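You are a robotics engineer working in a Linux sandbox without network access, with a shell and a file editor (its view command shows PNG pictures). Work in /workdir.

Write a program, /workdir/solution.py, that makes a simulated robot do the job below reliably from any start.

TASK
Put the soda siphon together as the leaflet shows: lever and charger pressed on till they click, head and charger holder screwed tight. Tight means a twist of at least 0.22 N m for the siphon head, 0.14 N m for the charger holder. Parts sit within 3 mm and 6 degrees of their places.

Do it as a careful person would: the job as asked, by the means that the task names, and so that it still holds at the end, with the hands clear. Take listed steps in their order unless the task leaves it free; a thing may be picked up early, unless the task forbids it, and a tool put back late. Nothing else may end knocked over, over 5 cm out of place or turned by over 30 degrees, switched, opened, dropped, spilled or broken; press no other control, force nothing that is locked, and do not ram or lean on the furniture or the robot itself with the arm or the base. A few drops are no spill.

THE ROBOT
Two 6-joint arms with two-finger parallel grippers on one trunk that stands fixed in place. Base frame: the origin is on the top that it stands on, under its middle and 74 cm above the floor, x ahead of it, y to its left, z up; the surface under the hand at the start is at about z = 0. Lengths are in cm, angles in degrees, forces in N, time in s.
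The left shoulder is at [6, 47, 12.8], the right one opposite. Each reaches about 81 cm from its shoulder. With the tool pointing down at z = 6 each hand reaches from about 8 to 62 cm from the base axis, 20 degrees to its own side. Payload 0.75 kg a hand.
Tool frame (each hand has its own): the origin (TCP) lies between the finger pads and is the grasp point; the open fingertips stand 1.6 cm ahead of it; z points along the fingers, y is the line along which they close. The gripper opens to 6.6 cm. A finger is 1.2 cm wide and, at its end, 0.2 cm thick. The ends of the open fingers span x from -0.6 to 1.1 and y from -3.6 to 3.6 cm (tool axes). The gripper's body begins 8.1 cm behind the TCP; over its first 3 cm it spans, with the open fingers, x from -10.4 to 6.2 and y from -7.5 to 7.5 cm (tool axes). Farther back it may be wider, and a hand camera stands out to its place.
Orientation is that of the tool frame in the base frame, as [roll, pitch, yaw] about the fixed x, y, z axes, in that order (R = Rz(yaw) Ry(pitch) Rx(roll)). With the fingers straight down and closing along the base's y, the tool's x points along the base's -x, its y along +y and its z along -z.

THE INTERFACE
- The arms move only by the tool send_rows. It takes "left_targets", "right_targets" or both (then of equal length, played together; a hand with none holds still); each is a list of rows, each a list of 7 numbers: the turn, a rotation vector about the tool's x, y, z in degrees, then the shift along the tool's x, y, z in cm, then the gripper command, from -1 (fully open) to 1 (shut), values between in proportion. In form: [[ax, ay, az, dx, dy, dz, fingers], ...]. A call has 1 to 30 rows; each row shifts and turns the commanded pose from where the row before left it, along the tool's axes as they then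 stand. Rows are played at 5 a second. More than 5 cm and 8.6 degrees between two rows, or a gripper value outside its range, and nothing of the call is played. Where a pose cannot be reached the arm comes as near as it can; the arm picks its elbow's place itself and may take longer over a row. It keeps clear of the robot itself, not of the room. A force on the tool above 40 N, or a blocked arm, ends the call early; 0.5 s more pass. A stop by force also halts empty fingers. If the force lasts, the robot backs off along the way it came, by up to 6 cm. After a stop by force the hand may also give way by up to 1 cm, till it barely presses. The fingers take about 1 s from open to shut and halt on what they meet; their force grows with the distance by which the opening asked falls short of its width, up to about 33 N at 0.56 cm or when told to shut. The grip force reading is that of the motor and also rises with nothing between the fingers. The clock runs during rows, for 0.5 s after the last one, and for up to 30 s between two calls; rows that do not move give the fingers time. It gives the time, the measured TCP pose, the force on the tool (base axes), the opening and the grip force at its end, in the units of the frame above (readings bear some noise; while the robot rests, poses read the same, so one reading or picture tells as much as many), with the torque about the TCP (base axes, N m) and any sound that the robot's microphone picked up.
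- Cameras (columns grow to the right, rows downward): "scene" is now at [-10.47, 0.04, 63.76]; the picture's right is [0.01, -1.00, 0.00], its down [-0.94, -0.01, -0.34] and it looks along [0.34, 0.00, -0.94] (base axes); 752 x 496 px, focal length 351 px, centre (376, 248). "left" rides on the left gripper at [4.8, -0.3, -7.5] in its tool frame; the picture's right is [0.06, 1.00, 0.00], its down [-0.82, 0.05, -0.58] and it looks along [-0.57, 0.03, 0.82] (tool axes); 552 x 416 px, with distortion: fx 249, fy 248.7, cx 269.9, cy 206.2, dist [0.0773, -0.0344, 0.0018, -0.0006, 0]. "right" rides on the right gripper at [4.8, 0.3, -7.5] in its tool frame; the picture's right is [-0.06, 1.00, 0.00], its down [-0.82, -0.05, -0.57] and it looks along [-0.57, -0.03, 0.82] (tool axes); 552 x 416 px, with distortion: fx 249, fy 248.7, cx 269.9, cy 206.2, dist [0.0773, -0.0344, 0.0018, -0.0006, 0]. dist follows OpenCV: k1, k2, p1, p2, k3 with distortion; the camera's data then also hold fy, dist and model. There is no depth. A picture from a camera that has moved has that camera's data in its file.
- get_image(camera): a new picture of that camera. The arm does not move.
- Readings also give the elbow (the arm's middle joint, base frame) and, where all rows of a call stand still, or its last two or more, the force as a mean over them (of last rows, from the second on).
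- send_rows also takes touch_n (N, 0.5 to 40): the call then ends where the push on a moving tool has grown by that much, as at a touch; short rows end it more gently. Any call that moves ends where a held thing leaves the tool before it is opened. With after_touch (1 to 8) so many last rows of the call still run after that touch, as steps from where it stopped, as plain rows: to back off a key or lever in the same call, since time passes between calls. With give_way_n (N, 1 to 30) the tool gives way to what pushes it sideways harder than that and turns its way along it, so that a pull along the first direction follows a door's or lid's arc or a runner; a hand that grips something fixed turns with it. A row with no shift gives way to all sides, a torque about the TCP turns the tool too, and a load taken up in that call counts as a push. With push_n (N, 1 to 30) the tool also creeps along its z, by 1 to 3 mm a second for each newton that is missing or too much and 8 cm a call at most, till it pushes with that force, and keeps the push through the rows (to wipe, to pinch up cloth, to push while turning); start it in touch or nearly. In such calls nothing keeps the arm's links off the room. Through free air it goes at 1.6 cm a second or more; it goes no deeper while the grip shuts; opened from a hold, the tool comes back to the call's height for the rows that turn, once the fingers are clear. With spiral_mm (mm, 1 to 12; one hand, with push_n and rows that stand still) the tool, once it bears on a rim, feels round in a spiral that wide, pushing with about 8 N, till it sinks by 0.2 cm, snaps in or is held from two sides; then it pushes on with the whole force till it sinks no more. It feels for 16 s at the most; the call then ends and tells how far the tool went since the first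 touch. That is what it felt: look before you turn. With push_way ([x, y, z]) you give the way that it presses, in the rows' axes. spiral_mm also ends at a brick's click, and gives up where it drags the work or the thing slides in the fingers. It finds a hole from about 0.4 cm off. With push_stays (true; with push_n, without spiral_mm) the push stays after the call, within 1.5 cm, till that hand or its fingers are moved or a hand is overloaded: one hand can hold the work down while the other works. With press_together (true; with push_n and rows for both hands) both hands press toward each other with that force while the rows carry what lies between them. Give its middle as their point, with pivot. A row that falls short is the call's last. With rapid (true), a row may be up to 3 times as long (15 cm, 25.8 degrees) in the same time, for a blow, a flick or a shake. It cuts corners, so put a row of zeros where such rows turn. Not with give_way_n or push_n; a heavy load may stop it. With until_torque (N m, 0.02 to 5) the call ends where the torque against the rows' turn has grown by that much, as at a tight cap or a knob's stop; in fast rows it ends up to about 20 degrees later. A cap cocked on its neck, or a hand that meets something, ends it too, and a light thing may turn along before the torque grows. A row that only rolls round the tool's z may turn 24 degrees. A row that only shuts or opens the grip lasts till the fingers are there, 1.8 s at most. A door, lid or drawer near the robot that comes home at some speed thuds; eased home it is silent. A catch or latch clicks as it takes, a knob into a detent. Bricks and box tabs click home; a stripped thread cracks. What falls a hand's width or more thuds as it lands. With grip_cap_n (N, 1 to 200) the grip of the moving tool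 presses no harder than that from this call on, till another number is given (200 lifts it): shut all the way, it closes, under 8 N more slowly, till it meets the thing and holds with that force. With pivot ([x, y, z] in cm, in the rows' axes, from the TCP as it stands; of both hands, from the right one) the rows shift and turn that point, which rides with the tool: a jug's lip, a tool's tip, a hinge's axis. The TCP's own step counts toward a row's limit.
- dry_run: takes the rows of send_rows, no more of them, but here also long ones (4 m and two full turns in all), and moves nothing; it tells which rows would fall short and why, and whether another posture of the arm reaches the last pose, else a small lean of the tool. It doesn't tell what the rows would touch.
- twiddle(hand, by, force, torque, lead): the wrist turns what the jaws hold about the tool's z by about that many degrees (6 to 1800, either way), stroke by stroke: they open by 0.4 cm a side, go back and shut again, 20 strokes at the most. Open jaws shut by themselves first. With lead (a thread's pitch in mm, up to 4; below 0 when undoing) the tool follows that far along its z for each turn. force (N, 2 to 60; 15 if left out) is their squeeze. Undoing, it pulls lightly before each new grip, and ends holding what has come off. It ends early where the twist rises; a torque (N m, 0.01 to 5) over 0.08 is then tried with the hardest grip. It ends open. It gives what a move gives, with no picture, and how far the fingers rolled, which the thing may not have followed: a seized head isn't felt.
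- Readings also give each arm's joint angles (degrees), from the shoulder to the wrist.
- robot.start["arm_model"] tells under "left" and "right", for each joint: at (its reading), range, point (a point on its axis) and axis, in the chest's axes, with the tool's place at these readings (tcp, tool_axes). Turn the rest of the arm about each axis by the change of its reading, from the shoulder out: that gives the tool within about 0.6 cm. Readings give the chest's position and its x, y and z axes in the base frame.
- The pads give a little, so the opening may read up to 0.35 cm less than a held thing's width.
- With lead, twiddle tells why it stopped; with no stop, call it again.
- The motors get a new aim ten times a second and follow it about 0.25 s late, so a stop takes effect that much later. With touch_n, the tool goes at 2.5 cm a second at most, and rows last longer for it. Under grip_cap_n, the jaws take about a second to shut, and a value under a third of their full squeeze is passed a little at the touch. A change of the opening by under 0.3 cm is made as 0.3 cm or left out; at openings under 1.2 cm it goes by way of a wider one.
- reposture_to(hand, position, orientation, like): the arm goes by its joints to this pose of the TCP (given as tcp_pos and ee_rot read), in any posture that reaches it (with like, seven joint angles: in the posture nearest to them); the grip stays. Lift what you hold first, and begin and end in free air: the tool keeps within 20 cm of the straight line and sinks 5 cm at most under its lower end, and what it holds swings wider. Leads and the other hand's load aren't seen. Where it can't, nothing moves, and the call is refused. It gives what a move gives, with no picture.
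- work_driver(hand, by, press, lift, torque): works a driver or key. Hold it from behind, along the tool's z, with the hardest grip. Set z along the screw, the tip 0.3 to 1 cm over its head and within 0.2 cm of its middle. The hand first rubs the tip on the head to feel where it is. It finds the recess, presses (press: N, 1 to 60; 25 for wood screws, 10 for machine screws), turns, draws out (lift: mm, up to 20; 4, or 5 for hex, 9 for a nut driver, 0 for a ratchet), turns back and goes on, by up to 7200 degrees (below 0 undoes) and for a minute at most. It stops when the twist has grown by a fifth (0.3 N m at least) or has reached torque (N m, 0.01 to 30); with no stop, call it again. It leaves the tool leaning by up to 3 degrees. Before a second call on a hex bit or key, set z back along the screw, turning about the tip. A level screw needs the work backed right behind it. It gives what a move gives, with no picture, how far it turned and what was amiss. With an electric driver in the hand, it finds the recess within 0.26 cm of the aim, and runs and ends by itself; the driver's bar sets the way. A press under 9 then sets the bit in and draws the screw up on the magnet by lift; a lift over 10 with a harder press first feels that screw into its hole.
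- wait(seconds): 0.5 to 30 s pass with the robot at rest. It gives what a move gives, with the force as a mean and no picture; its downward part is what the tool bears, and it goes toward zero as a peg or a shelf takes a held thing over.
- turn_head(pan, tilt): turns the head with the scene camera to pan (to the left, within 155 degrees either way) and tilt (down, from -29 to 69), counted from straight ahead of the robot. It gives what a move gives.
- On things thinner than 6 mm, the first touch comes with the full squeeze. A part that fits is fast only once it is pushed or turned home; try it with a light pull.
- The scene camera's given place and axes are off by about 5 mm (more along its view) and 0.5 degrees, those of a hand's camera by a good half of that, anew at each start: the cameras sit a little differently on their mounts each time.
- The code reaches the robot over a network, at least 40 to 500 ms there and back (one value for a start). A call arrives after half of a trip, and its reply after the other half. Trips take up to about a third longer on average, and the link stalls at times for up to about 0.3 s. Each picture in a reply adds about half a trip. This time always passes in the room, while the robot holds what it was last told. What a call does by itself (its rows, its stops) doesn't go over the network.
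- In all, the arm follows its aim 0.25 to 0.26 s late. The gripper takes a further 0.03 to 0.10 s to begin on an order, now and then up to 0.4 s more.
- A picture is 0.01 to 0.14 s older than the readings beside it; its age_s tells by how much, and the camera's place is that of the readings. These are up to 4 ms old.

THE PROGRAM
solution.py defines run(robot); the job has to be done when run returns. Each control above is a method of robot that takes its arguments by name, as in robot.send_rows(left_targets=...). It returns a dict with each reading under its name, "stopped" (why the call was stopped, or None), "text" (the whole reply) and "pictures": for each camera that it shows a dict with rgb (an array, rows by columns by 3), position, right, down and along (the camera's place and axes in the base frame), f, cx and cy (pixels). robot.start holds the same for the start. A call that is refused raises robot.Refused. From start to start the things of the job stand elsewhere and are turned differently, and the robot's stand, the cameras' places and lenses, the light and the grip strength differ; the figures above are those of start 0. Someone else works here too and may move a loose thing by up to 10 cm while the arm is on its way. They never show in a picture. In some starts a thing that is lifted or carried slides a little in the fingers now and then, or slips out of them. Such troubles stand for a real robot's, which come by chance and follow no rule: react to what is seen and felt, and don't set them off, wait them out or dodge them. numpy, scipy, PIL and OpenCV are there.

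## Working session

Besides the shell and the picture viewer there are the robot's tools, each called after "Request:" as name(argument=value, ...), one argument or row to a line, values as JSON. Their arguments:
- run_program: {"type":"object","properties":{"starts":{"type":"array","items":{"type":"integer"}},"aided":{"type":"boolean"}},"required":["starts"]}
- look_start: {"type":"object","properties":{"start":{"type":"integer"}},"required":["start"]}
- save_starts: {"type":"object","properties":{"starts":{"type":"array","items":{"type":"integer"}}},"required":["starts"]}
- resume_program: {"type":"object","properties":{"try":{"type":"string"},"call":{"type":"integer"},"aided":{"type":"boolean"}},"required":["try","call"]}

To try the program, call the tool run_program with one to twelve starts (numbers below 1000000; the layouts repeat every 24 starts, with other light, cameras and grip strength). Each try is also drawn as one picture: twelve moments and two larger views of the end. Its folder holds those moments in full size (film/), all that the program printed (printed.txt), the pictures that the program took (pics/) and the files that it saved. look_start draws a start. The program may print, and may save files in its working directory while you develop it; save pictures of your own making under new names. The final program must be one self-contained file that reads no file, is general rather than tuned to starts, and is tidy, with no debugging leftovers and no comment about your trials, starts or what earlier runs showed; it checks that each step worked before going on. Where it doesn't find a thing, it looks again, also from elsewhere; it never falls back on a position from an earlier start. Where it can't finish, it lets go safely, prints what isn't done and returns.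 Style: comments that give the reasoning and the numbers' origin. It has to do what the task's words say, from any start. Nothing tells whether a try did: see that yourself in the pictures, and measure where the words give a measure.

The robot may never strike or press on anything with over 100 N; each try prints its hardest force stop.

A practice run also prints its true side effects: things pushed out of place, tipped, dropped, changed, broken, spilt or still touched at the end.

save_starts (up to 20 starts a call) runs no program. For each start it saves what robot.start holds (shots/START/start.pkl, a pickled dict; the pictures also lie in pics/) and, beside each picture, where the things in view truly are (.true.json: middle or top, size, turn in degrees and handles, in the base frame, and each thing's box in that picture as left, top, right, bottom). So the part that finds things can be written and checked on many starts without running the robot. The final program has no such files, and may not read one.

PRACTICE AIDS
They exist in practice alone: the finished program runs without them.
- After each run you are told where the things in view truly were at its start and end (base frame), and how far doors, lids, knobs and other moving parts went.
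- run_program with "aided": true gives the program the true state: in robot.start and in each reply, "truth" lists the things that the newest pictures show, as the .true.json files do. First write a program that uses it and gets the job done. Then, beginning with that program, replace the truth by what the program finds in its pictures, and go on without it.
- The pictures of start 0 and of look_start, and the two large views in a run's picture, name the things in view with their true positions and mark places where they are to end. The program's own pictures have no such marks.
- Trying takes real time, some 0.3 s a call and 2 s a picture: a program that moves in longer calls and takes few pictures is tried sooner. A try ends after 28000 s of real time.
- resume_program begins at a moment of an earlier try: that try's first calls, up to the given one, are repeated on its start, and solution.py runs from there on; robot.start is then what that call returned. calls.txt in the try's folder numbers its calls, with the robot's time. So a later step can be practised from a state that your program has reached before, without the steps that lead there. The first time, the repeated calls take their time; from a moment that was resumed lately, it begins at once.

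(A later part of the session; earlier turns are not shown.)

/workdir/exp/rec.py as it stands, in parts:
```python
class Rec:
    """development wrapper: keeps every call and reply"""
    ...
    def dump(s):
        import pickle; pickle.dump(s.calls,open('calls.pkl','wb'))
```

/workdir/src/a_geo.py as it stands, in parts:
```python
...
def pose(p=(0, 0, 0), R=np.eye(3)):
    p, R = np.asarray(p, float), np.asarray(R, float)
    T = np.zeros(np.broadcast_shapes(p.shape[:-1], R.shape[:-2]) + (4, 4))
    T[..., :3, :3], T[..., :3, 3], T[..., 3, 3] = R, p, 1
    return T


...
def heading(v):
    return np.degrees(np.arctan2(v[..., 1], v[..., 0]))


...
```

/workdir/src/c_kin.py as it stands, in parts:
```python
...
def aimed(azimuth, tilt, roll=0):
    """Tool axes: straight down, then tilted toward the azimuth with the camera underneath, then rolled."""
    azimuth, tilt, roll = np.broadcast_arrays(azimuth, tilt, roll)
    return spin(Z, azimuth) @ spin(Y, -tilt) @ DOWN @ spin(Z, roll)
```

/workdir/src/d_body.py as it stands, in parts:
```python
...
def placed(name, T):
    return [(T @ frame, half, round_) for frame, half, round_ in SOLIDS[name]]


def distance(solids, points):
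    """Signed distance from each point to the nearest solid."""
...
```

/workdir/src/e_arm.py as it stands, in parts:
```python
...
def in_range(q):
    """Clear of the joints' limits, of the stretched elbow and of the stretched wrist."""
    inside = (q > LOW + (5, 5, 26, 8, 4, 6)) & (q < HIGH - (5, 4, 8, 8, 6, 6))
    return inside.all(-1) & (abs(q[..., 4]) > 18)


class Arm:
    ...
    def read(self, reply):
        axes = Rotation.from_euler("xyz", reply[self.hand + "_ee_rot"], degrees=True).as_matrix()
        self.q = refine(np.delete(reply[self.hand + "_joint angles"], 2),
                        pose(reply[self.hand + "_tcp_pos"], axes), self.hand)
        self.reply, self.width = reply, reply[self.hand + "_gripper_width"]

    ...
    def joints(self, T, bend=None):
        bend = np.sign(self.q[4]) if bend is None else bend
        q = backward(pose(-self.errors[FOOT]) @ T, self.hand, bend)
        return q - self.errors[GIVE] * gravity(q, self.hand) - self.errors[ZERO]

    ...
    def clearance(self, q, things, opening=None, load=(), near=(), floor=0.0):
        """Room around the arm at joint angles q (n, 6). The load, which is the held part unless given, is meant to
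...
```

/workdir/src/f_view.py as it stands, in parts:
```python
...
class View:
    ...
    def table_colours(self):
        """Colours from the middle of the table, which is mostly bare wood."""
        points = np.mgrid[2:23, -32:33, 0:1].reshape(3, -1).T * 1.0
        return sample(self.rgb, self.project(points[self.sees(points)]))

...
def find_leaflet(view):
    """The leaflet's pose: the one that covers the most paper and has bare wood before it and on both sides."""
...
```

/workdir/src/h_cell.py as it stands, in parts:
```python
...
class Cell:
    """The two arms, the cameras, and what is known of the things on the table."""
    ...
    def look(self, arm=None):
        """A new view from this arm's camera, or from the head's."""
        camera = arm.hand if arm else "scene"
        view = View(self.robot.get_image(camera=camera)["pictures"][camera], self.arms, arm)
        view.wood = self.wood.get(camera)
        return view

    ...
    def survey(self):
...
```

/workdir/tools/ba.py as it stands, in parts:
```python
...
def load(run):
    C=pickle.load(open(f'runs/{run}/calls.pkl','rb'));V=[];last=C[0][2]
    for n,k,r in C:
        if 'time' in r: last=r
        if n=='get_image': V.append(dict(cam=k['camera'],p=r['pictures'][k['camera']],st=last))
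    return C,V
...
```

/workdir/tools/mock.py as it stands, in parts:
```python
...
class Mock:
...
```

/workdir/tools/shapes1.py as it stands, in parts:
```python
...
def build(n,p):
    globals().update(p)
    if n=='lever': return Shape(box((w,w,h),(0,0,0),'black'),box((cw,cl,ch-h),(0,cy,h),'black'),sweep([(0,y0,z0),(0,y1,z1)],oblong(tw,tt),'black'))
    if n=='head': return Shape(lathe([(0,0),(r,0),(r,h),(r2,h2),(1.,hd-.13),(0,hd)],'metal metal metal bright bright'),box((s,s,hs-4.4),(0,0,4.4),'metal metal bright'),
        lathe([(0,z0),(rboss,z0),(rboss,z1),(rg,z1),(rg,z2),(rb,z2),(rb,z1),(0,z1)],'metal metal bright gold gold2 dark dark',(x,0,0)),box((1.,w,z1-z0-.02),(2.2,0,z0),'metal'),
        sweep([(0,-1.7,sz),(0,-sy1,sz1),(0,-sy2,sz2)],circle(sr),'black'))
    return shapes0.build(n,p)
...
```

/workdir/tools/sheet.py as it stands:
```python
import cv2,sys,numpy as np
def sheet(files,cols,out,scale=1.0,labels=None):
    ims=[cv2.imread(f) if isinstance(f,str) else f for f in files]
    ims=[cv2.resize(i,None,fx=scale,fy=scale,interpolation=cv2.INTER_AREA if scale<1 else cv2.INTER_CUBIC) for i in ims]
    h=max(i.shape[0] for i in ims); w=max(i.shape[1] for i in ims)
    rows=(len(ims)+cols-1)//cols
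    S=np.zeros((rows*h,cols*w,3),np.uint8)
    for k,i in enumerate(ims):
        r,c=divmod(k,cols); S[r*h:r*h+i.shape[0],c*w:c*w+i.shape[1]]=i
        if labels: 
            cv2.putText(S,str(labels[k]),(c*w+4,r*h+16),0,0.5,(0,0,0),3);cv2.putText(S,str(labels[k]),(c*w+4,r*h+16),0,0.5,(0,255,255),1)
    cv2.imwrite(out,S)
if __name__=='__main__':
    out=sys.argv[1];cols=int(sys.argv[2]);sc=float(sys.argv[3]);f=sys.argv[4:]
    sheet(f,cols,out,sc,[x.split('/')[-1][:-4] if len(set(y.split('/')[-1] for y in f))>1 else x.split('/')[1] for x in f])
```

```bash
cd /workdir; cat src/c_kin.py src/d_body.py
```

```text
# ---------------------------------------------------------------- kinematics
# The chain and the joints' ranges are those of robot.start["arm_model"], without its dummy third joint.

LOW = np.array([-175, -104, 2, -175, -105, -175.0])
HIGH = np.array([175, 70, 178, 175, 126, 175.0])
AXES = np.array([-Z, Y, Y, -Z, Y, -Z])                 # of the left arm; the right one mirrors those along z
LINKS = np.array([(0, 0, 0), (6, 0, 30), (0, 0, 30), (0, 0, 0), (0, 0, 0), (0, 0, 20.0)])
MASSES = ((1, 0.79, (2, 0, 20.6)), (2, 0.32, (0, 0, 10.6)), (2, 0.41, (0, 0, 25.1)),
          (4, 0.12, (0, 0, 4.7)), (5, 0.55, (-0.8, 0, 10.5)))  # link, kg, place: typical of an arm of this size
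DOWN = np.diag([-1.0, 1, -1])


def shoulder(hand):
    return np.array([6, 47 * SIDE[hand], 12.8])


def joint_axes(hand):
    return AXES * (1, 1, SIDE[hand])


def spin(axis, angle):
    """Rotation matrices about one unit axis, for an array of angles."""
    K = np.cross(np.eye(3), axis)
    a = np.radians(angle)[..., None, None]
    return np.eye(3) + np.sin(a) * K + (1 - np.cos(a)) * (K @ K)


def chain(q, hand):
    """Poses of the six links, each at its joint, and of the tool, for joint angles q (..., 6)."""
    R, p, out = np.eye(3), shoulder(hand), []
    for k, axis in enumerate(joint_axes(hand)):
        R = R @ spin(axis, q[..., k])
        out.append(pose(p, R))
        p = p + R @ LINKS[k]
    return np.stack(out + [pose(p, R)], -3)


def forward(q, hand):
    return chain(q, hand)[..., 6, :, :]


def lever_arms(q, hand):
    """The joints' axes, and the places of the links, in the base frame."""
    links = chain(q, hand)
    return np.einsum("...kij,kj->...ki", links[..., :6, :3, :3], joint_axes(hand)), links


def jacobian(q, hand):
    """Shift (cm) and turn (degrees) of the tool for one degree of each joint."""
    axes, links = lever_arms(q, hand)
    return np.c_[np.radians(np.cross(axes, links[6, :3, 3] - links[:6, :3, 3])), axes].T


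def gravity(q, hand):
    """The torque (N m) that the arm's own weight puts on each joint."""
    axes, links = lever_arms(q, hand)
    torque = np.zeros(q.shape)
    for k, mass, place in MASSES:
        arm = (links[..., k, :3, :] @ np.r_[place, 1])[..., None, :] - links[..., :k + 1, :3, 3]
        torque[..., :k + 1] += (axes[..., :k + 1, :] * np.cross(arm, -0.0981 * mass * Z)).sum(-1)
    return torque


def backward(T, hand, bend):
    """Joint angles for tool poses T, elbow up; bend (+1 or -1) is the sign of the wrist's pitch. NaN: too far."""
    s, R = SIDE[hand], T[..., :3, :3]
    wrist = T[..., :3, 3] - LINKS[5, 2] * R[..., 2] - shoulder(hand)
    upper, fore, kink = norm(LINKS[1]), LINKS[2, 2], np.arctan2(LINKS[1, 0], LINKS[1, 2])
    cos = ((wrist ** 2).sum(-1) - upper ** 2 - fore ** 2) / (2 * upper * fore)
    fold = np.arccos(np.where(abs(cos) < 1, cos, np.nan))
    lean = (np.arctan2(norm(wrist[..., :2], axis=-1), wrist[..., 2])
            - np.arctan2(fore * np.sin(fold), upper + fore * np.cos(fold)))
    q2, q3 = np.degrees(lean - kink), np.degrees(fold + kink)
    W = np.swapaxes(spin(Z, heading(wrist)) @ spin(Y, q2 + q3), -1, -2) @ R
    q4 = np.degrees(np.arctan2(bend * W[..., 1, 2], bend * W[..., 0, 2]))
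    q5 = bend * np.degrees(np.arccos(np.clip(W[..., 2, 2], -1, 1)))
    q6 = np.degrees(np.arctan2(bend * W[..., 2, 1], -bend * W[..., 2, 0]))
    return np.stack([-s * heading(wrist), q2, q3, -s * q4, q5, -s * q6], -1)


def refine(q, T, hand):
    """Joint angles near q (read to 0.1 degree) that agree with the finer reading T of the tool's pose."""
    weight = np.r_[[100] * 3, [20] * 3]
    A = np.r_[weight[:, None] * jacobian(q, hand), 25 * np.eye(6)]
    return q + np.linalg.lstsq(A, np.r_[weight * gap(forward(q, hand), T), np.zeros(6)], rcond=None)[0]


def aimed(azimuth, tilt, roll=0):
    """Tool axes: straight down, then tilted toward the azimuth with the camera underneath, then rolled."""
    azimuth, tilt, roll = np.broadcast_arrays(azimuth, tilt, roll)
    return spin(Z, azimuth) @ spin(Y, -tilt) @ DOWN @ spin(Z, roll)


# ---------------------------------------------------------------- room
# The arms are sets of balls (x, y, z, radius); everything else is boxes and cylinders.

def balls(a, b, count):
    return np.linspace(a, b, count)


def solid(low, high, round_=False, frame=np.eye(4)):
    low, high = np.array(low, float), np.array(high, float)
    return frame @ pose((low + high) / 2), (high - low) / 2, round_


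def post(radius, z0, z1, x=0.0, y=0.0, frame=np.eye(4)):
    return solid((x - radius, y - radius, z0), (x + radius, y + radius, z1), True, frame)


# The robot's fixed parts, from pictures: the camera mast, and each arm's plate, column and rear box.
STAND = [post(5, -1, 4.6), post(3.9, 4, 11), post(1.9, 0, 60, frame=pose(10 * Z, rot(-17.3 * Y)))]
for y in (47, -47):
    STAND += [post(10.4, -1, 1.1, 6, y), post(7, 0, 9, 6, y), post(5.5, 8, 15.5, 6, y),
              solid((-14, y - 5.5, -1), (0, y + 5.5, 6.5))]

SOLIDS = {
    "bottle": [post(3.15, 0, 13.2), post(1.45, 13, 15.4)],
    "neck tube": [post(1.4, 0, 4.8)],
    "dip tube": [post(0.5, 0, 15.3), post(1.4, 13.7, 14)],
    "gasket": [post(1.35, 0, 0.8)],
    "head": [post(2.05, 0, 4.6), post(0.55, 4, 5.5), post(1.15, 2.6, 4.7, SOCKET), solid((-0.55, -6, 1), (0.55, -2, 4))],
    "lever": [solid((-0.8, -0.8, 0), (0.8, 5.3, 1.7))],
    "charger": [post(0.9, 0, 6.5)],
    "holder": [post(1.35, 0, 7)],
    "block": [solid((-9.5, -3.5, 0), (9.5, 3.5, 3))],
    # The board with all that stands under it, and whatever it may hide from the camera behind it.
    "leaflet": [solid((-21.3, 0, -20), (21.3, 30.7, 0.4), frame=turn(60 * X)), solid((-34, 18, 0), (34, 50, 27))],
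}

PAD_X, TIP = 0.3, 1.6   # the fingers' centre line, and their tips, in the tool's frame
HAND = np.r_[balls((-0.4, -6.3, -9.2, 2.1), (-0.4, 6.3, -9.2, 2.1), 7),      # rail
             balls((1.1, -6.3, -9.2, 2.1), (1.1, 6.3, -9.2, 2.1), 7),
             balls((3.4, 0, -8.8, 1.0), (5.1, 0, -8.4, 1.7), 2),             # hand camera
             balls((-1.6, 0, -12, 3.6), (-9.4, 0, -12, 3.7), 4),             # motor and bracket
             balls((0, 0, -15.5, 4.2), (0, 0, -20, 4.2), 3)]                 # wrist
FOREARM = balls((0, 0, 0, 3.8), (0, 0, 25, 3.8), 8)
UPPER_ARM = balls((0, 0, 7, 3.6), (0, 0, 30, 3.6), 7)


def finger_section(z):
    """Half the width, and the thickness, of the wedge-shaped finger at this z of the tool's frame."""
    back = np.minimum(TIP - z, 7.6)
    return 0.52 + 0.27 * back, 0.2 + 0.36 * back


def finger_balls(opening):
    z = np.array([1.5, 1.1, 0.5, -0.3, -1.3, -2.6, -4.1, -5.8, -7.2])
    half, thick = finger_section(z)
    return np.concatenate([np.c_[PAD_X + edge * (half - thick / 2), side * (opening + thick) / 2, z, 0.56 * thick]
                           for side in (1, -1) for edge in (1, -1)])


def finger_shape(opening, side, spare):
    """One finger as the hand camera sees it, made larger by spare on all sides."""
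    rings = []
    for z in (-8, -8, -5, TIP + spare, TIP + spare):
        half, thick = finger_section(z - (z < 0))
        rings.append(np.c_[oblong(2 * (half + spare), thick + 2 * spare) + (PAD_X, side * (opening + thick) / 2),
                           [z] * 4])
    rings[0], rings[-1] = rings[0] * 0 + rings[0].mean(0), rings[-1] * 0 + rings[-1].mean(0)
    return np.array(rings), "black"


def placed(name, T):
    return [(T @ frame, half, round_) for frame, half, round_ in SOLIDS[name]]


def distance(solids, points):
    """Signed distance from each point to the nearest solid."""
    flat = points.reshape(-1, 3).astype(np.float32)
    best = np.full(len(flat), 99.0, np.float32)
    for frame, half, round_ in solids:
        frame, half = frame.astype(np.float32), half.astype(np.float32)
        x, y, z = abs(frame[:3, :3].T @ (flat - frame[:3, 3]).T)
        x, y = (np.hypot(x, y) - half[0], np.float32(-99)) if round_ else (x - half[0], y - half[1])
        z = z - half[2]
        outside = np.sqrt(np.maximum(x, 0) ** 2 + np.maximum(y, 0) ** 2 + np.maximum(z, 0) ** 2)
        best = np.minimum(best, outside + np.minimum(np.maximum(np.maximum(x, y), z), 0))
    return best.reshape(points.shape[:-1])


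def blocked(solids, spheres, eye, points):
    """Which points are hidden from eye by these solids and balls."""
    rays = points - eye
    hidden = np.zeros(len(rays), bool)
    for frame, half, round_ in solids:
        half = half * ((0.85, 0.85, 1) if round_ else 1)
        start, way = (eye - frame[:3, 3]) @ frame[:3, :3], rays @ frame[:3, :3] + 1e-9
        a, b = (-half - start) / way, (half - start) / way
        enter, leave = np.minimum(a, b).max(1), np.maximum(a, b).min(1)
        hidden |= (enter < leave) & (leave > 0) & (enter < 1)
    centres, length = spheres[:, :3] - eye, norm(rays, axis=1)[:, None]
    along = (rays / length) @ centres.T
    inside = (centres ** 2).sum(1) - along ** 2 < spheres[:, 3] ** 2
    return hidden | (inside & (along > 0) & (along < length - spheres[:, 3])).any(1)


def spread(points, count):
    """So many of the points, as far from each other as can be."""
    chosen, far = [], norm(points - points.mean(0), axis=1)
    for _ in range(count):
        chosen.append(points[far.argmax()])
        far = np.minimum(far if len(chosen) > 1 else np.inf, norm(points - chosen[-1], axis=1))
    return np.array(chosen)


HULL = {name: spread(shape.mid, 70 if name == "bottle" else 24) for name, shape in SHAPES.items()}
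```

```bash
cd /workdir; cat src/e_arm.py
```

```text
# ---------------------------------------------------------------- arms

OPEN = 6.6
PACE = np.array([0.2, 0.2, 0.15, 0.13, 0.13, 0.13])   # about how many rows a degree of each joint takes

# What makes an arm's true pose differ from its reading, with the usual value and the spread of each: zero of the six
# joints, turn and shift of the camera on its mount, give of the joints under the arm's weight, shift of the shoulder.
ZERO, MOUNT, GIVE, FOOT = slice(0, 6), slice(6, 12), slice(12, 18), slice(18, 21)
USUAL = np.zeros(21)
SPREAD = np.r_[2, 0.8, 0.8, 4, 2, 4, [0.3] * 6, 0.01, 0.15, 0.2, 0.8, 0.8, 0.01, [0.3] * 3]


class Setback(Exception):
    """A step did not go as planned, and may be tried again."""


def eased(count):
    t = np.arange(1, count + 1) / count
    return t - 0.6 * np.sin(2 * np.pi * t) / (2 * np.pi)


def between(a, b, t):
    """Joint angles on the way from a to b. Where the wrist stretches, its two rolls share an axis and the arm
    could not tell them apart, so they stand still there."""
    fine = np.linspace(0, 1, 60)
    free = np.cumsum(abs(a[4] + fine * (b[4] - a[4])) > 12) + 1e-6 * fine
    roll = np.interp(t, fine, (free - free[0]) / (free[-1] - free[0]))
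    return a + np.stack([t, t, t, roll, t, roll], -1) * (b - a)


def in_range(q):
    """Clear of the joints' limits, of the stretched elbow and of the stretched wrist."""
    inside = (q > LOW + (5, 5, 26, 8, 4, 6)) & (q < HIGH - (5, 4, 8, 8, 6, 6))
    return inside.all(-1) & (abs(q[..., 4]) > 18)


class Arm:
    """Joint angles are always as read; poses are always true, as far as the calibration knows."""

    def __init__(self, robot, hand):
        self.robot, self.hand, self.other = robot, hand, None
        self.errors = USUAL.copy()
        self.opening, self.load = OPEN, None     # load: name of the held part, and its pose in the tool's frame
        self.read(robot.start)
        self.mount = inv(forward(self.q, hand)) @ given_pose(robot.start["pictures"][hand])
        self.slack = np.zeros(6)                 # where each joint stands in its friction's dead band, -1 to 1
        self.aim = self.q + self.lag(self.q, self.slack)
        self.random = np.random.default_rng(0)

    # ---- where it is

    def read(self, reply):
        axes = Rotation.from_euler("xyz", reply[self.hand + "_ee_rot"], degrees=True).as_matrix()
        self.q = refine(np.delete(reply[self.hand + "_joint angles"], 2),
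                        pose(reply[self.hand + "_tcp_pos"], axes), self.hand)
        self.reply, self.width = reply, reply[self.hand + "_gripper_width"]

    def links(self, q, errors=None):
        errors = self.errors if errors is None else errors
        q = q + errors[ZERO]
        return pose(errors[FOOT]) @ chain(q + errors[GIVE] * gravity(q, self.hand), self.hand)

    def camera(self, q, errors=None):
        errors = self.errors if errors is None else errors
        return self.links(q, errors)[..., 6, :, :] @ nudge(self.mount, errors[MOUNT])

    @property
    def tool(self):
        return self.links(self.q)[6]

    def joints(self, T, bend=None):
        bend = np.sign(self.q[4]) if bend is None else bend
        q = backward(pose(-self.errors[FOOT]) @ T, self.hand, bend)
        return q - self.errors[GIVE] * gravity(q, self.hand) - self.errors[ZERO]

    def spheres(self, q=None):
        """The arm without its fingers, as balls in the base frame."""
        links = self.links(self.q if q is None else q)
        return np.concatenate([np.c_[apply(links[k], b[:, :3]), b[:, 3]]
                               for k, b in ((6, HAND), (2, FOREARM), (1, UPPER_ARM))])

    def finger_spheres(self):
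        local = finger_balls(self.width)
        return np.c_[apply(self.tool, local[:, :3]), local[:, 3]][local[:, 3] > 0.3]

    def clearance(self, q, things, opening=None, load=(), near=(), floor=0.0):
        """Room around the arm at joint angles q (n, 6). The load, which is the held part unless given, is meant to
        come close to the things named in near; it and the fingers may do so with the table if that is named."""
        links = self.links(q)
        fingers = finger_balls(max(self.width, self.opening) if opening is None else opening)
        rigid = np.r_[fingers, HAND]
        centres = np.concatenate([apply(links[:, k], b[:, :3]) for k, b in ((6, rigid), (2, FOREARM), (1, UPPER_ARM))], 1)
        radii = np.r_[rigid[:, 3], FOREARM[:, 3], UPPER_ARM[:, 3]]
        a, b, c = len(fingers), len(rigid), len(rigid) + len(FOREARM)
        low = 2.0 * ("table" in near)
        others = np.r_[self.other.spheres(), self.other.finger_spheres()]

        def apart(p, r, p2, r2):
            square = (p ** 2).sum(-1)[..., None] + (p2 ** 2).sum(-1)[..., None, :] - 2 * p @ np.swapaxes(p2, -1, -2)
            return (np.sqrt(np.maximum(square, 0)) - r2).min(-1) - r

        room = np.minimum(distance([s for thing in things.items() for s in placed(*thing)], centres),
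                          centres[..., 2] - floor + low * (np.arange(len(radii)) < a)) - radii
        room = [room, distance(STAND, centres[:, :c]) - radii[:c],
                apart(centres, radii, others[:, :3], others[:, 3]),
                apart(centres[:, :b], radii[:b], centres[:, c:], radii[c:]) + 0.5,
                apart(centres[:, a:b - 3], radii[a:b - 3], centres[:, b:c], radii[b:c]) + 2.5]
        load = self.load if load == () else load
        if load:
            points = apply(links[:, 6] @ load[1], HULL[load[0]])
            solids = STAND + [s for thing in things.items() if thing[0] not in near for s in placed(*thing)]
            room += [distance(solids, points) - 0.1, points[..., 2] - floor + low,
                     apart(points, 0, others[:, :3], others[:, 3]), apart(points, 0, centres[:, c:], radii[c:])]
        return np.concatenate(room, 1).min(1)

    # ---- how it moves

    def lag(self, q, slack):
        """How far each joint's command must lie beyond q: its sag under the arm's weight, and its dead band,
        both measured by moving the joints to and fro."""
        load = gravity(q, self.hand)
        sag = (0, -0.33, 0, 0, -0.05, 0) - load * (0, 0.165, 0.1, 0.3, 0.3, 0)
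        return sag + slack * ((0.14, 0.6, 0.47, 0.15, 0.2, 0.2) + abs(load) * (0, 0.09, 0, 0, 0, 0))

    def rows(self, aims, longest=(8.5, 4.9)):
        out = []
        for a, b in zip([self.aim] + list(aims), aims):
            for count in range(1, 30):
                T = forward(np.linspace(a, b, count + 1), self.hand)
                steps = inv(T[:-1]) @ T[1:]
                rows = np.c_[rotvec(steps[:, :3, :3]), steps[:, :3, 3], [1 - 2 * self.opening / OPEN] * count]
                if norm(rows[:, :3], axis=1).max() < longest[0] and norm(rows[:, 3:6], axis=1).max() < longest[1]:
                    break
            out += rows.tolist()
        return out

    def play(self, aims, **options):
        """Send the arm through these commands. If it is stopped, where its command then lies can only be guessed."""
        rows = self.rows(aims)
        self.aim = aims[-1]
        for k in range(0, len(rows), 30):
            reply = self.robot.send_rows(**{self.hand + "_targets": rows[k:k + 30]}, **options)
            self.read(reply)
            self.other.read(reply)
            if reply["stopped"]:
                self.aim = self.q + self.lag(self.q, self.slack)
                break
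        return reply

    def follow(self, path, hold=2, learn=0.6, **options):
        """Move through these joint angles, a row each, with the commands led by the joints' lag. The arm does not
        tell its command, so in free air a share (learn) of what it misses by is taken as an error in self.aim."""
        aims, last = [], self.q
        for q in path:
            self.slack, last = np.clip(self.slack + (q - last) / 0.08, -1, 1), q
            aims.append(q + self.lag(q, self.slack))
        reply = self.play(aims + aims[-1:] * hold, **options)
        if not reply["stopped"]:
            miss = last - self.q
            self.aim = self.aim - miss * np.where(abs(miss) > 1, 1, learn) * (learn > 0)
        elif not options:
            raise Setback(f"the {self.hand} arm was stopped: {reply['stopped']}")
        return reply

    def line(self, a, b, count):
        """Joint angles along the straight line between two poses."""
        step, t = gap(a, b), eased(count)[:, None]
        return self.joints(pose(a[:3, 3] + t * step[:3], rot(t * step[3:]) @ a[:3, :3]))

    def slide(self, T, pace=1.2, **options):
        """Straight to the pose T, by about pace (cm) a row."""
        step = gap(self.tool, T)
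        path = self.line(self.tool, T, int(max(norm(step[:3]) / pace, norm(step[3:]) / 5)) + 1)
        if not ((path > LOW) & (path < HIGH)).all() or abs(path[0] - self.q).max() > 25:
            raise Setback(f"the {self.hand} arm cannot reach along that line")
        return self.follow(path, **options)

    def settle(self, T, point=(0, 0, 0), within=0.05, tries=5):
        """Bring this point of the tool to where it is at pose T: to within (cm) sideways, thrice that in height."""
        for _ in range(tries):
            miss = apply(T, np.array(point, float)) - apply(self.tool, np.array(point, float))
            if norm(miss * (1, 1, 1 / 3)) < within and norm(gap(self.tool, T)[3:]) < 0.8:
                break
            self.slide(T, hold=3)

    def route(self, goal, things, margin=2.0, **options):
        """Corners of a free way to the goal: the shortest through random postures, its legs checked as needed."""
        ends = np.array([self.q, goal])
        least = self.clearance(ends, things, **options)

        def free(a, b):
            q = between(a, b, np.linspace(0, 1, int(2.5 * norm((b - a) * PACE)) + 3))
            # Near its two ends the way may be as tight as the ends themselves.
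            allowed = (least - 0.15 + 0.5 * np.maximum(norm((q[:, None] - ends) * PACE, axis=2) - 0.5, 0)).min(1)
            return (self.clearance(q, things, **options) > np.minimum(allowed, margin)).all()

        if free(*ends):
            return ends
        for wide in (0.5, 1.0, 1.6):
            nodes = ends[0] + self.random.random((300, 1)) * (ends[1] - ends[0])
            nodes += self.random.normal(size=(300, 6)) * (20, 18, 22, 25, 25, 50) * wide * self.random.random((300, 1))
            nodes = nodes[in_range(nodes)]
            nodes = np.r_[ends, nodes[self.clearance(nodes, things, **options) > margin + 0.5][:120]]
            cost, good = norm((nodes[:, None] - nodes) * PACE, axis=2) + 2, set()
            for _ in range(250):
                before = dijkstra(cost, indices=1, return_predecessors=True)[1]
                if before[0] < 0:
                    break
                way = [0]
                while way[-1] != 1:
                    way.append(before[way[-1]])
                for i, j in zip(way, way[1:]):
                    if (i, j) not in good and not free(nodes[i], nodes[j]):
                        cost[i, j] = cost[j, i] = 0
                        break
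                    good.add((i, j))
                else:
                    return nodes[way]
        raise Setback(f"the {self.hand} arm finds no free way")

    def travel(self, goal, things, **options):
        corners, path = self.route(goal, things, **options), []
        for a, b in zip(corners, corners[1:]):
            T = forward(between(a, b, np.linspace(0, 1, 21)), self.hand)
            steps = inv(T[:-1]) @ T[1:]
            count = 20 * max(norm(steps[:, :3, 3], axis=1).max() / 2.8, norm(rotvec(steps[:, :3, :3]), axis=1).max() / 5.3)
            path += [*between(a, b, eased(int(count) + 2)), b]
        self.follow(path, learn=1.0)

    def grip(self, opening, rows=4, **options):
        """Work the fingers. The commands go to the middle of the dead bands, so that the arm does not creep."""
        self.opening, self.slack = opening, np.zeros(6)
        return self.play([self.q + self.lag(self.q, self.slack)] * rows, **options)
```

```bash
cd /workdir; cat src/f_view.py src/g_calib.py src/h_cell.py
```

```text
# ---------------------------------------------------------------- pictures

def ramp(value, zero, one):
    return np.clip((value - zero) / (one - zero), 0, 1)


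def sample(image, pixels):
    pixels = pixels.astype(np.float32)
    flat = pixels.reshape(-1, 2)
    flat = np.r_[flat, np.zeros((-len(flat) % 256, 2), np.float32)].reshape(-1, 256, 2)
    if not flat.size:
        return np.zeros(pixels.shape[:-1] + image.shape[2:], np.float32)
    out = cv2.remap(image, flat, None, cv2.INTER_LINEAR, borderMode=cv2.BORDER_REPLICATE)
    return out.reshape((-1,) + image.shape[2:])[:pixels.size // 2].reshape(pixels.shape[:-1] + image.shape[2:])


def given_pose(picture):
    axes = Rotation.from_matrix(np.array([picture["right"], picture["down"], picture["along"]]).T)
    return pose(picture["position"], axes.as_matrix())


class View:
    """A picture with its lens, its place (camera), and what of the robot was in the way when it was taken."""

    def __init__(self, picture, arms=(), arm=None):
        self.rgb, self.camera, self.arm = picture["rgb"], given_pose(picture), arm
        self.focal = np.array([picture["f"], picture.get("fy", picture["f"])])
        self.centre = np.array([picture["cx"], picture["cy"]])
        self.lens = np.array(picture.get("dist", np.zeros(5)), float)
        self.tool = self.fingers = self.wood = None
        self.maps = {}
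        if arm:
            # The camera's given place is a fresh reading of the arm.
            self.q = arm.q = refine(arm.q, self.camera @ inv(arm.mount), arm.hand)
            self.fingers = Shape(*(finger_shape(arm.width, side, 0.12) for side in (1, -1)), grain=9)
            self.locate()
        self.spheres = np.concatenate([np.zeros((0, 4))] + [a.spheres()[len(HAND) * (a is arm):] for a in arms]
                                      + [a.finger_spheres() for a in arms if a is not arm])

    def locate(self):
        self.tool, self.camera = self.arm.links(self.q)[6], self.arm.camera(self.q)

    @property
    def eye(self):
        return self.camera[:3, 3]

    def project(self, points):
        local = (points - self.eye) @ self.camera[:3, :3]
        x, y = np.moveaxis(local[..., :2] / np.maximum(local[..., 2:], 0.01), -1, 0)
        k1, k2, p1, p2, k3 = self.lens
        rr = np.minimum(x * x + y * y, 2.6)  # the lens model holds only inside the picture
        radial = 1 + rr * (k1 + rr * (k2 + rr * k3))
        bent = [x * radial + 2 * p1 * x * y + p2 * (rr + 2 * x * x), y * radial + p1 * (rr + 2 * y * y) + 2 * p2 * x * y]
        return np.stack(bent, -1) * self.focal + self.centre

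    def bearings(self, pixels):
        """Unit rays through these pixels, in the camera's axes."""
        flat = ((pixels - self.centre) / self.focal).reshape(-1, 1, 2)
        flat = cv2.undistortPointsIter(flat, np.eye(3), self.lens, None, None, (3, 30, 1e-9)).reshape(-1, 2)
        return unit(np.c_[flat, np.ones(len(flat))])

    def sees(self, points, things=()):
        """Which points are in the picture, and hidden neither by the robot nor by things (name, pose)."""
        pixels = self.project(points)
        seen = ((pixels > 3) & (pixels < np.array(self.rgb.shape[1::-1]) - 4)).all(1)
        seen &= (points - self.eye) @ self.camera[:3, 2] > 1
        seen[seen] = ~blocked(STAND, self.spheres, self.eye, points[seen])
        screens = [(SHAPES[name], T) for name, T in things] + ([(self.fingers, self.tool)] if self.fingers else [])
        for shape, T in screens:
            local, eye = apply(inv(T), points), apply(inv(T), self.eye)
            near = seen & (norm(np.cross(unit(local - eye), shape.centre - eye), axis=1) < shape.radius)
            if near.any():
                seen[near] = ~shape.hides(eye, local[near])
        return seen

    def table_colours(self):
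        """Colours from the middle of the table, which is mostly bare wood."""
        points = np.mgrid[2:23, -32:33, 0:1].reshape(3, -1).T * 1.0
        return sample(self.rgb, self.project(points[self.sees(points)]))

    def paint(self, name):
        """How much each pixel looks like this paint (0 to 1). Colours are taken as log ratios to the bare wood,
        which cancels the camera's brightness and cast: a neutral surface has warm = -0.28 and yellow = -0.44."""
        if name not in self.maps:
            r, g, b = np.log((self.rgb + np.float32(8)) / (self.wood + 8).astype(np.float32)).transpose(2, 0, 1)
            light, warm, yellow = g, r - g, g - b
            neutral = -warm - yellow
            self.maps[name] = {
                "black": lambda: ramp((r + g) / 2, -0.6, -1.25) * ramp(abs(warm), 0.9, 0.6),
                "red": lambda: ramp(warm, 0.25, 0.7),
                "teal": lambda: ramp(warm, -0.4, -0.9),
                "gold": lambda: ramp(yellow - 2 * warm, 0.12, 0.5) * ramp(yellow, -0.05, 0.15) * ramp(light, -1.2, -0.6),
                "white": lambda: ramp(neutral, 0.25, 0.6) * ramp(light, -0.5, 0.0) * ramp(warm, -0.9, -0.6),
                "paper": lambda: ramp(neutral, 0.2, 0.45) * ramp(light, -0.4, 0.0),
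                "pale": lambda: ramp(neutral, 0.1, 0.45) * ramp(light, -1.0, -0.5),
                "grey": lambda: ramp(neutral, 0.35, 0.8) * ramp(light, 0.15, -0.15) * ramp(light, -1.5, -1.0)
                * ramp(warm, -0.9, -0.6),
                "birch": lambda: ramp(light - warm, 0.05, 0.3) * ramp(neutral, 0.5, 0.35) * ramp(yellow, 0.35, 0.2),
                "wood": lambda: ramp(abs(warm), 0.16, 0.08) * ramp(abs(yellow - 0.08), 0.3, 0.2) * ramp(light, -0.9, -0.6),
            }[name]().astype(np.float32)
        return self.maps[name]

    def outline(self, shape, T, things=()):
        """The shape's visible edges at pose T: points, pixels, outward normals, lengths in pixels, and paints."""
        mid, run, out, inner, outer = shape.outline(apply(inv(T), self.eye))
        flip = inner == "any"
        paints, out = np.where(flip, outer, inner), np.where(flip[:, None], -out, out)
        points = apply(T, mid)
        keep = (paints != "") & (paints != "any")
        keep[keep] = self.sees(points[keep], things)
        points, pixels = points[keep], self.project(points[keep])
        along = self.project(points + 0.1 * run[keep] @ T[:3, :3].T) - pixels
        normals = unit(along[:, ::-1] * (1, -1))
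        normals *= np.sign((normals * (self.project(points + 0.02 * out[keep] @ T[:3, :3].T) - pixels)).sum(1))[:, None]
        return points, pixels, normals, np.minimum(10 * norm(along, axis=1), 6), paints[keep]

    def contrast(self, pixels, normals, paints, depth=1.5):
        """How much more of its paint lies just inside each edge than just outside (pixels: edges, ..., 2)."""
        out = np.zeros(pixels.shape[:-1])
        step = depth * normals.reshape((-1,) + (1,) * (pixels.ndim - 2) + (2,))
        for name in set(paints):
            k, image = paints == name, self.paint(name)
            out[k] = sample(image, pixels[k] - step[k]) - sample(image, pixels[k] + step[k])
        return out

    def edges(self, pixels, normals, paints, reach):
        """Along each normal: how far off the likeliest true edge is, in pixels, and how sure that is (0 to 1)."""
        offsets = np.arange(-np.ceil(reach) - 1, np.ceil(reach) + 1.1, 0.5)
        line = pixels[:, None] + offsets[:, None] * normals[:, None]
        if "smooth" not in self.maps:
            self.maps["smooth"] = cv2.GaussianBlur(self.rgb.astype(np.float32), (0, 0), 0.6)
        colours = sample(self.maps["smooth"], line)
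        slope = norm(colours[:, 2:] - colours[:, :-2], axis=2)
        before, here, after, offsets = slope[:, :-2], slope[:, 1:-1], slope[:, 2:], offsets[2:-2]
        sure = ramp(self.contrast(line[:, 2:-2], normals, paints), 0.03, 0.4) * ramp(here, 2, 9)
        merit = sure * np.sqrt(here) * (here >= before) * (here > after) * np.exp(-(offsets / reach) ** 2)
        i, k = np.arange(len(pixels)), merit.argmax(1)
        bulge = (before - after)[i, k] / np.minimum((before - 2 * here + after)[i, k], -1e-6)
        return offsets[k] + 0.25 * np.clip(bulge, -1, 1), sure[i, k] * (merit[i, k] > 0)


def fit(shape, start, views, spread_, things=(), reach=(6, 4, 2.5, 1.5, 1.5), frame=None):
    """The pose near start at which the shape's edges lie on those in the pictures, and the share that does.
    spread_ is how far it may have shifted and turned, along and about the axes of frame."""
    frame = pose(start[:3, 3]) if frame is None else frame
    pivot, axes = frame[:3, 3], frame[:3, :3]
    stiffness, x, T = np.diag(1 / np.array(spread_, float) ** 2), np.zeros(6), start
    for span in reach:
        H, pull, found, total = stiffness.copy(), -stiffness @ x, 0.0, 0.0
        for view in views:
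            points, pixels, normals, length, paints = view.outline(shape, T, things)
            if len(points) < 4:
                continue
            off, sure = view.edges(pixels, normals, paints, span)
            slope = np.stack([((view.project(points + 0.01 * a) - pixels) * normals).sum(1) for a in np.eye(3)], 1) * 100
            J = np.c_[slope @ axes, np.radians(np.cross(points - pivot - axes @ x[:3], slope) @ axes)]
            weight = length * sure / (1 + (2 * off / span) ** 2) / span ** 2
            H += J.T @ (J * weight[:, None])
            pull += J.T @ (weight * off)
            found += (length * sure * ramp(abs(off), 1.6, 0.6)).sum()
            total += length.sum()
        x = x + np.linalg.solve(H, pull)
        T = frame @ pose(x[:3], rot(x[3:])) @ inv(frame) @ start
    return T, found / (total + 15)


def on_leaflet(across, up):
    return np.array([(x, 0.5 * s, 0.866 * s) for x in across for s in up])


def find_leaflet(view):
    """The leaflet's pose: the one that covers the most paper and has bare wood before it and on both sides."""
    zones = [(on_leaflet(np.linspace(-20, 20, 9), (1, 4, 9, 16)), 2), (on_leaflet((-22.5, -24), (0, 3, 6, 9)), -1),
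             (on_leaflet((22.5, 24), (0, 3, 6, 9)), -1), (on_leaflet(np.linspace(-21, 21, 12), (-1, -2)) * (1, 2, 0), -1)]
    paper = cv2.blur(view.paint("paper") - view.paint("wood"), (5, 5))

    def merit(grid):
        T, total = pose(grid * (1, 1, 0), spin(Z, grid[:, 2])), 0
        for points, weight in zones:
            pixels = view.project(apply(T, points))
            total += weight * (sample(paper, pixels) * ((pixels > 0) & (pixels < paper.shape[::-1])).all(-1)).mean(1)
        return total

    grid = np.mgrid[-40:51:2, -40:41:2, -180:180:6].reshape(3, -1).T * 1.0
    grid = grid[(spin(Z, grid[:, 2])[:, :2, 1] * grid[:, :2]).sum(1) > 4]  # it faces the robot
    for step in (0.7, 0.25):
        grid = grid[merit(grid).argmax()] + np.mgrid[-4:5, -4:5, -4:5].reshape(3, -1).T * (step, step, 2.5 * step)
    x, y, yaw = grid[merit(grid).argmax()]
    return fit(SHAPES["leaflet"], pose((x, y, 0), rot(yaw * Z)), [view], (1, 1, 0.01, 0.1, 0.1, 2))


# ---------------------------------------------------------------- calibration

def features(view):
    """Corner-like spots of the picture, away from the fingers: their rays and their (root) SIFT descriptions."""
    grey = cv2.cvtColor(view.rgb, cv2.COLOR_RGB2GRAY)
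    spots, looks = cv2.SIFT_create(2000, contrastThreshold=0.012, enable_precise_upscale=True).detectAndCompute(grey, None)
    rays = view.bearings(np.array([spot.pt for spot in spots]))
    local = inv(view.tool) @ view.camera
    keep = ~view.fingers.hides(local[:3, 3], apply(local, 40 * rays))
    return rays[keep], np.sqrt(looks / (looks.sum(1, keepdims=True) + 1e-6))[keep]


def calibrate(arms, views):
    """Find both arms' errors from the pictures alone: the two rays to one spot in two pictures must meet."""
    found, pairs = [features(view) for view in views], []
    for i, (rays, looks) in enumerate(found):
        for j, (rays2, looks2) in enumerate(found[:i]):
            if norm(views[i].eye - views[j].eye) > 4:
                alike = looks @ looks2.T
                k, best = np.arange(len(alike)), alike.argmax(1)
                mutual, first = alike.argmax(0)[best] == k, alike[k, best]
                alike[k, best] = 0
                good = mutual & (1 - first < 0.6 * (1 - alike.max(1)))
                pairs.append((np.full(good.sum(), i), np.full(good.sum(), j), rays[good], rays2[best[good]]))
    i, j, a, b = map(np.concatenate, zip(*pairs))
    q = np.array([view.q for view in views])

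    def misses(x):
        cameras = np.zeros((len(views), 4, 4))
        for arm, errors in zip(arms, x.reshape(2, -1)):
            own = np.array([view.arm is arm for view in views])
            cameras[own] = arm.camera(q[own], errors)
        u, w = np.einsum("nij,nj->ni", cameras[i, :3, :3], a), np.einsum("nij,nj->ni", cameras[j, :3, :3], b)
        base = cameras[i, :3, 3] - cameras[j, :3, 3]
        across = np.cross(base, u)
        return views[0].focal[0] * (across * w).sum(1) / np.hypot(norm(across, axis=1), norm(np.cross(base, w), axis=1))

    usual, stiffness = np.tile(USUAL, 2), np.tile(SPREAD, 2) ** -2.0
    x = usual.copy()
    for pixels in (30, 20, 10, 5, 3, 2, 1, 0.7, 0.5, 0.5, 0.5, 0.5):  # false matches drop out as this shrinks
        miss = misses(x)
        J = np.array([(misses(x + 1e-4 * d) - miss) / 1e-4 for d in np.eye(len(x))]).T
        weight = 0.3 / (pixels * (1 + (miss / pixels / 1.5) ** 2)) ** 2
        x -= np.linalg.solve(J.T @ (J * weight[:, None]) + np.diag(stiffness), J.T @ (weight * miss) + stiffness * (x - usual))
    for arm, errors in zip(arms, x.reshape(2, -1)):
        arm.errors = errors
    for view in views:
        view.locate()
    good = abs(misses(x)) < 1
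    return np.bincount(np.r_[i[good], j[good]], minlength=len(views))


# ---------------------------------------------------------------- the workplace

# Where the left hand looks from at the start (the right one mirrors it): x, y, z, azimuth, tilt, roll. The poses turn
# every joint, for the calibration, and their pictures cover the table on that side.
SURVEY = ((24, 34, 25, -30, 0, -100), (25, 27, 23, -30, 0, 0), (17, 22, 23, 5, 30, 0), (19, 8, 23, -70, 0, -30),
          (14, 13, 27, -45, 50, 15), (17, 12, 24, -110, 20, 45), (8, 22, 22, -100, 25, -10), (-4, 19, 23, -115, 10, -20),
          (3, 24, 25, -140, 15, 50), (13, 21, 25, -90, 0, 140))
TALLEST = 16.5   # of the loose parts: the dip tube in its block


class Cell:
    """The two arms, the cameras, and what is known of the things on the table."""

    def __init__(self, robot):
        self.robot = robot
        self.arms = left, right = Arm(robot, "left"), Arm(robot, "right")
        left.other, right.other = right, left
        self.things, self.wood = {}, {}

    def look(self, arm=None):
        """A new view from this arm's camera, or from the head's."""
        camera = arm.hand if arm else "scene"
        view = View(self.robot.get_image(camera=camera)["pictures"][camera], self.arms, arm)
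        view.wood = self.wood.get(camera)
        return view

    def park(self, arm, **options):
        side = SIDE[arm.hand]
        arm.travel(arm.joints(pose((27, 44 * side, 29), aimed(-20 * side, 0)), 1), self.things, **options)

    def survey(self):
        self.robot.turn_head(pan=0, tilt=69)
        scene = self.look()
        scene.wood = self.wood["scene"] = np.median(scene.table_colours(), 0)
        self.things["leaflet"], share = find_leaflet(scene)
        views = []
        self.park(self.arms[1], floor=TALLEST)
        for arm in self.arms:
            side, own = SIDE[arm.hand], []
            for x, y, z, azimuth, tilt, roll in SURVEY:
                q = arm.joints(pose((x, side * y, z), aimed(side * azimuth, tilt, side * roll)), 1)
                if in_range(q) and arm.clearance(q[None], self.things, floor=TALLEST)[0] > 2:
                    arm.travel(q, self.things, floor=TALLEST)
                    own.append(self.look(arm))
            self.park(arm, floor=TALLEST)
            self.wood[arm.hand] = np.median(np.concatenate([view.table_colours() for view in own]), 0)
            for view in own:
                view.wood = self.wood[arm.hand]
            views += own
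        self.matches = calibrate(self.arms, views)
        self.views = views + [self.look()]
```

```bash
cd /workdir; cat tools/lib.py tools/mock.py exp/rec.py tools/tab.py /tmp/t.py
```

```text
import sys,pickle,json,glob,time,os
_R='/workdir/'
for _f in sorted(glob.glob(_R+'src/*.py')): exec(compile(open(_f).read(),_f,'exec'))
sys.path.insert(0,_R+'tools')
from sheet import sheet
np.set_printoptions(precision=2,suppress=True,linewidth=200)
def overlay(view,items,things=(),box_=None,sz=None,gain=1.):
    """items: (shape,T)"""
    O=[view.outline(s,T,things) for s,T in items]
    H,W=view.rgb.shape[:2];A=np.array([[1.,0,0],[0,1,0]]);size=(W,H)
    if sz:
        u=np.concatenate([view.project(apply(T,s.mid[::7])) for s,T in items]);lo=np.clip(u.min(0),0,[W,H]);hi=np.clip(u.max(0),0,[W,H]);c=(lo+hi)/2;k=sz/((hi-lo).max()*1.15+24)
        A=np.array([[k,0,sz/2-k*c[0]],[0,k,sz/2-k*c[1]]]);size=(sz,sz)
    im=cv2.warpAffine(view.rgb[...,::-1],A,size,flags=cv2.INTER_CUBIC);im=(255*(im/255)**(1/gain)).astype(np.uint8)
    for P,u,n,l,p in O:
        if not len(u): continue
        off,sure=view.edges(u,n,p,1.5)
        for q,g in zip(u@A[:,:2].T+A[:,2],sure*ramp(abs(off),1.6,.6)): cv2.circle(im,tuple((q*16).astype(int)),14,(0,255,0) if g>.4 else (255,0,255),-1,cv2.LINE_AA,4)
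    return im
"""kinematic stand-in for the robot: checks rows, plays them ideally"""
from lib import *
class Mock:
    class Refused(Exception): pass
    def __init__(s,start,verbose=False):
        s.start=start;s.t=0;s.n=0;s.q={h:np.delete(start[h+'_joint angles'],2) for h in SIDE};s.w={h:6.6 for h in SIDE}
        s.cmd={h:forward(s.q[h]+Arm.lag(type('A',(),{'hand':h}),s.q[h],0),h) for h in SIDE};s.qc=dict(s.q);s.trace=[];s.pics=0
    def reply(s):
        r={'stopped':None,'text':'','time':s.t}
        for h in SIDE:
            T=forward(s.q[h],h);r.update({h+'_tcp_pos':list(T[:3,3]),h+'_ee_rot':list(Rotation.from_matrix(T[:3,:3]).as_euler('xyz',degrees=True)),h+'_joint angles':list(np.insert(s.q[h],2,0)),h+'_gripper_width':s.w[h],h+'_torque':[0,0,0],h+'_force':[0,0,0],h+'_grasp_force':0})
        return r
    def send_rows(s,**k):
        s.n+=1
        for h in SIDE:
            rows=k.get(h+'_targets')
            if not rows: continue
            assert len(rows)<=30
            for r in rows:
                assert norm(r[:3])<=8.6 and norm(r[3:6])<=5 and abs(r[6])<=1,r
                s.cmd[h]=s.cmd[h]@pose(r[3:6],rot(r[:3]));c=[backward(s.cmd[h],h,b) for b in(1,-1)];q=min(c,key=lambda q:abs(q-s.qc[h]).max())
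                if abs(q[4])>3: assert abs(q-s.qc[h]).max()<30,(h,q,s.qc[h]);s.qc[h]=q
                lag=lambda sl:Arm.lag(type('A',(),{'hand':h}),s.qc[h],sl);s.q[h]=np.clip(s.q[h],s.qc[h]-lag(1),s.qc[h]-lag(-1));s.w[h]=(1-r[6])*3.3;s.trace.append((h,s.q[h]))
            s.t+=len(rows)*.2+1
        return s.reply()
    def dry_run(s,**k): return {'text':'every row is in reach'}
    def turn_head(s,**k): return s.reply()
    def wait(s,**k): return s.reply()
    def get_image(s,camera):
        s.pics+=1;p=dict(s.start['pictures'][camera])
        if camera!='scene':
            T=forward(s.q[camera],camera)@inv(forward(np.delete(s.start[camera+'_joint angles'],2),camera))@given_pose(p);p.update(position=T[:3,3],right=T[:3,0],down=T[:3,1],along=T[:3,2])
        return {'pictures':{camera:p}}
class Rec:
    """development wrapper: keeps every call and reply"""
    def __init__(s,robot): s._r=robot; s.start=robot.start; s.Refused=robot.Refused; s.calls=[('start',{},robot.start)]
    def __getattr__(s,n):
        f=getattr(s._r,n)
        def g(**k):
            r=f(**k); s.calls.append((n,k,r)); return r
        return g
    def dump(s):
        import pickle; pickle.dump(s.calls,open('calls.pkl','wb'))
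import json,pickle,sys
for s in range(0,40):
    t=json.load(open(f'shots/{s}/pics/000_scene.true.json'))['things']
    d=pickle.load(open(f'shots/{s}/start.pkl','rb'))
    print('== ',s,d['head pan, tilt'],d['left_tcp_pos'],d['right_tcp_pos'],d['chest position'],d['pictures']['scene']['position'], d['arm_model']['left']['point'][1])
    if s<26:
      for o in t: print('   ',o['name'].ljust(20),o['centre'],o['size'],o['yaw'],o['tilt'])
import sys;sys.path.insert(0,'/workdir/tools')
import lib
from mock import *
lib.calibrate=lambda a,v:[print(x.q.round()) for x in v[:10]] if s==0 else len(v)
for s in (0,1,4,9,15,18,19):
    m=Mock(pickle.load(open(f'shots/{s}/start.pkl','rb')));c=Cell(m);t=time.time();c.survey();print(s,len(c.views),m.t,m.n,round(time.time()-t,1))
```

```bash
cd /workdir; cat > /tmp/t2.py <<'E'
import sys;sys.path.insert(0,'/workdir/tools')
import lib
from mock import *
for s in (0,1,4,9,18):
    m=Mock(pickle.load(open(f'shots/{s}/start.pkl','rb')));c=Cell(m)
    scene=c.look();scene.wood=np.median(scene.table_colours(),0);c.things['leaflet'],sh=find_leaflet(scene)
    arm=c.arms[1];side=-1
    g=arm.joints(pose((27, 44 * side, 29), aimed(-20 * side, 0)), 1)
    print(s,c.things['leaflet'][:3,3],heading(c.things['leaflet'][:3,1]),arm.q,g,in_range(g))
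    print(arm.clearance(np.array([arm.q,g]),c.things,floor=TALLEST),arm.clearance(np.array([arm.q,g]),{},floor=TALLEST),arm.clearance(np.array([arm.q,g]),{}))
E
python3 /tmp/t2.py
```

```text
0 [29.29 -4.96  0.  ] 1.9794643764289879 [ 50.7   11.44  68.15  -0.02 101.16  50.64] [  8.13 -26.53 103.67   0.   102.86 -11.87] True
[-0.44 -1.04] [-0.44 -1.04] [4.38 4.53]
1 [33.74 -0.18  0.01] -2.0492226380310687 [  0.05 -19.25  90.77   0.02 108.9    0.18] [  8.13 -26.53 103.67   0.   102.86 -11.87] True
[-0.69 -1.04] [-0.69 -1.04] [4.09 4.53]
4 [32.93  0.23  0.  ] 2.0104778455081886 [ 50.7   11.26  68.43   0.   101.13  50.7 ] [  8.13 -26.53 103.67   0.   102.86 -11.87] True
[-0.43 -1.04] [-0.43 -1.04] [4.38 4.53]
9 [-9.41  9.03  0.  ] 177.7388457537341 [  0.01 -19.22  90.82   0.01 108.92  -0.19] [  8.13 -26.53 103.67   0.   102.86 -11.87] True
[-0.69 -1.04] [-0.69 -1.04] [4.09 4.53]
18 [18.79 -9.12  0.  ] -0.47882276323486006 [  0.06 -19.32  90.76  -0.12 108.98   0.11] [  8.13 -26.53 103.67   0.   102.86 -11.87] True
[-0.69 -1.04] [-0.69 -1.04] [4.08 4.53]
```

```bash
cd /workdir; python3 - <<'E'
import re
s=open('src/e_arm.py').read()
s=s.replace("""        room = np.minimum(distance([s for thing in things.items() for s in placed(*thing)], centres),
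                          centres[..., 2] - floor + low * (np.arange(len(radii)) < a)) - radii
        room = [room, distance(STAND, centres[:, :c]) - radii[:c],
""","""        room = [distance([s for thing in things.items() for s in placed(*thing)], centres) - radii,
                centres[:, :c, 2] - floor + low * (np.arange(c) < a) - radii[:c],
                distance(STAND, centres[:, :c]) - radii[:c],
""")
open('src/e_arm.py','w').write(s)
E
python3 /tmp/t.py
```

```text
[ 36. -26. 111.   0.  95. 106.]
[ 46. -16. 106.   0.  89.  16.]
[ 88. -19. 114. -30.  87.  95.]
[72. 10. 77.  0. 93. 32.]
[ 97. -24. 119. -45.  58.  53.]
[ 65.  -8.  99.  14.  75. -92.]
[ 78. -36. 127.  10.  66. -14.]
[109. -18. 109.   1.  79.  14.]
[  87.  -31.  116.   12.   86. -103.]
[  75.  -17.  104.   -0.   93. -155.]
0 21 116.79999999999998 25 1.9
1 21 114.8 25 2.0
4 21 116.79999999999998 25 2.0
9 21 114.8 25 1.9
15 21 114.8 25 1.7
18 21 114.8 25 2.1
19 21 114.8 25 2.0
```

```bash
cd /workdir; cat > tools/build.sh <<'E'
#!/bin/bash
# usage: build.sh [extra files]
cd /workdir; cat src/*.py "$@" > solution.py; python3 -m py_compile solution.py && wc -l solution.py
E
chmod +x tools/build.sh
cat > exp/survey.py <<'E'


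def run(robot):
    import time
    robot = Rec(robot)
    try:
        cell = Cell(robot)
        t = time.process_time()
        cell.survey()
        np.set_printoptions(precision=2, suppress=True, linewidth=200)
        print(round(time.process_time() - t, 1), cell.matches)
        for a in cell.arms:
            print(a.errors)
    finally:
        robot.dump()
E
tools/build.sh exp/rec.py exp/survey.py; df -h /workdir | tail -1
```

```text
946 solution.py
/dev/vda        252G  2.5G   79G   4% /
```

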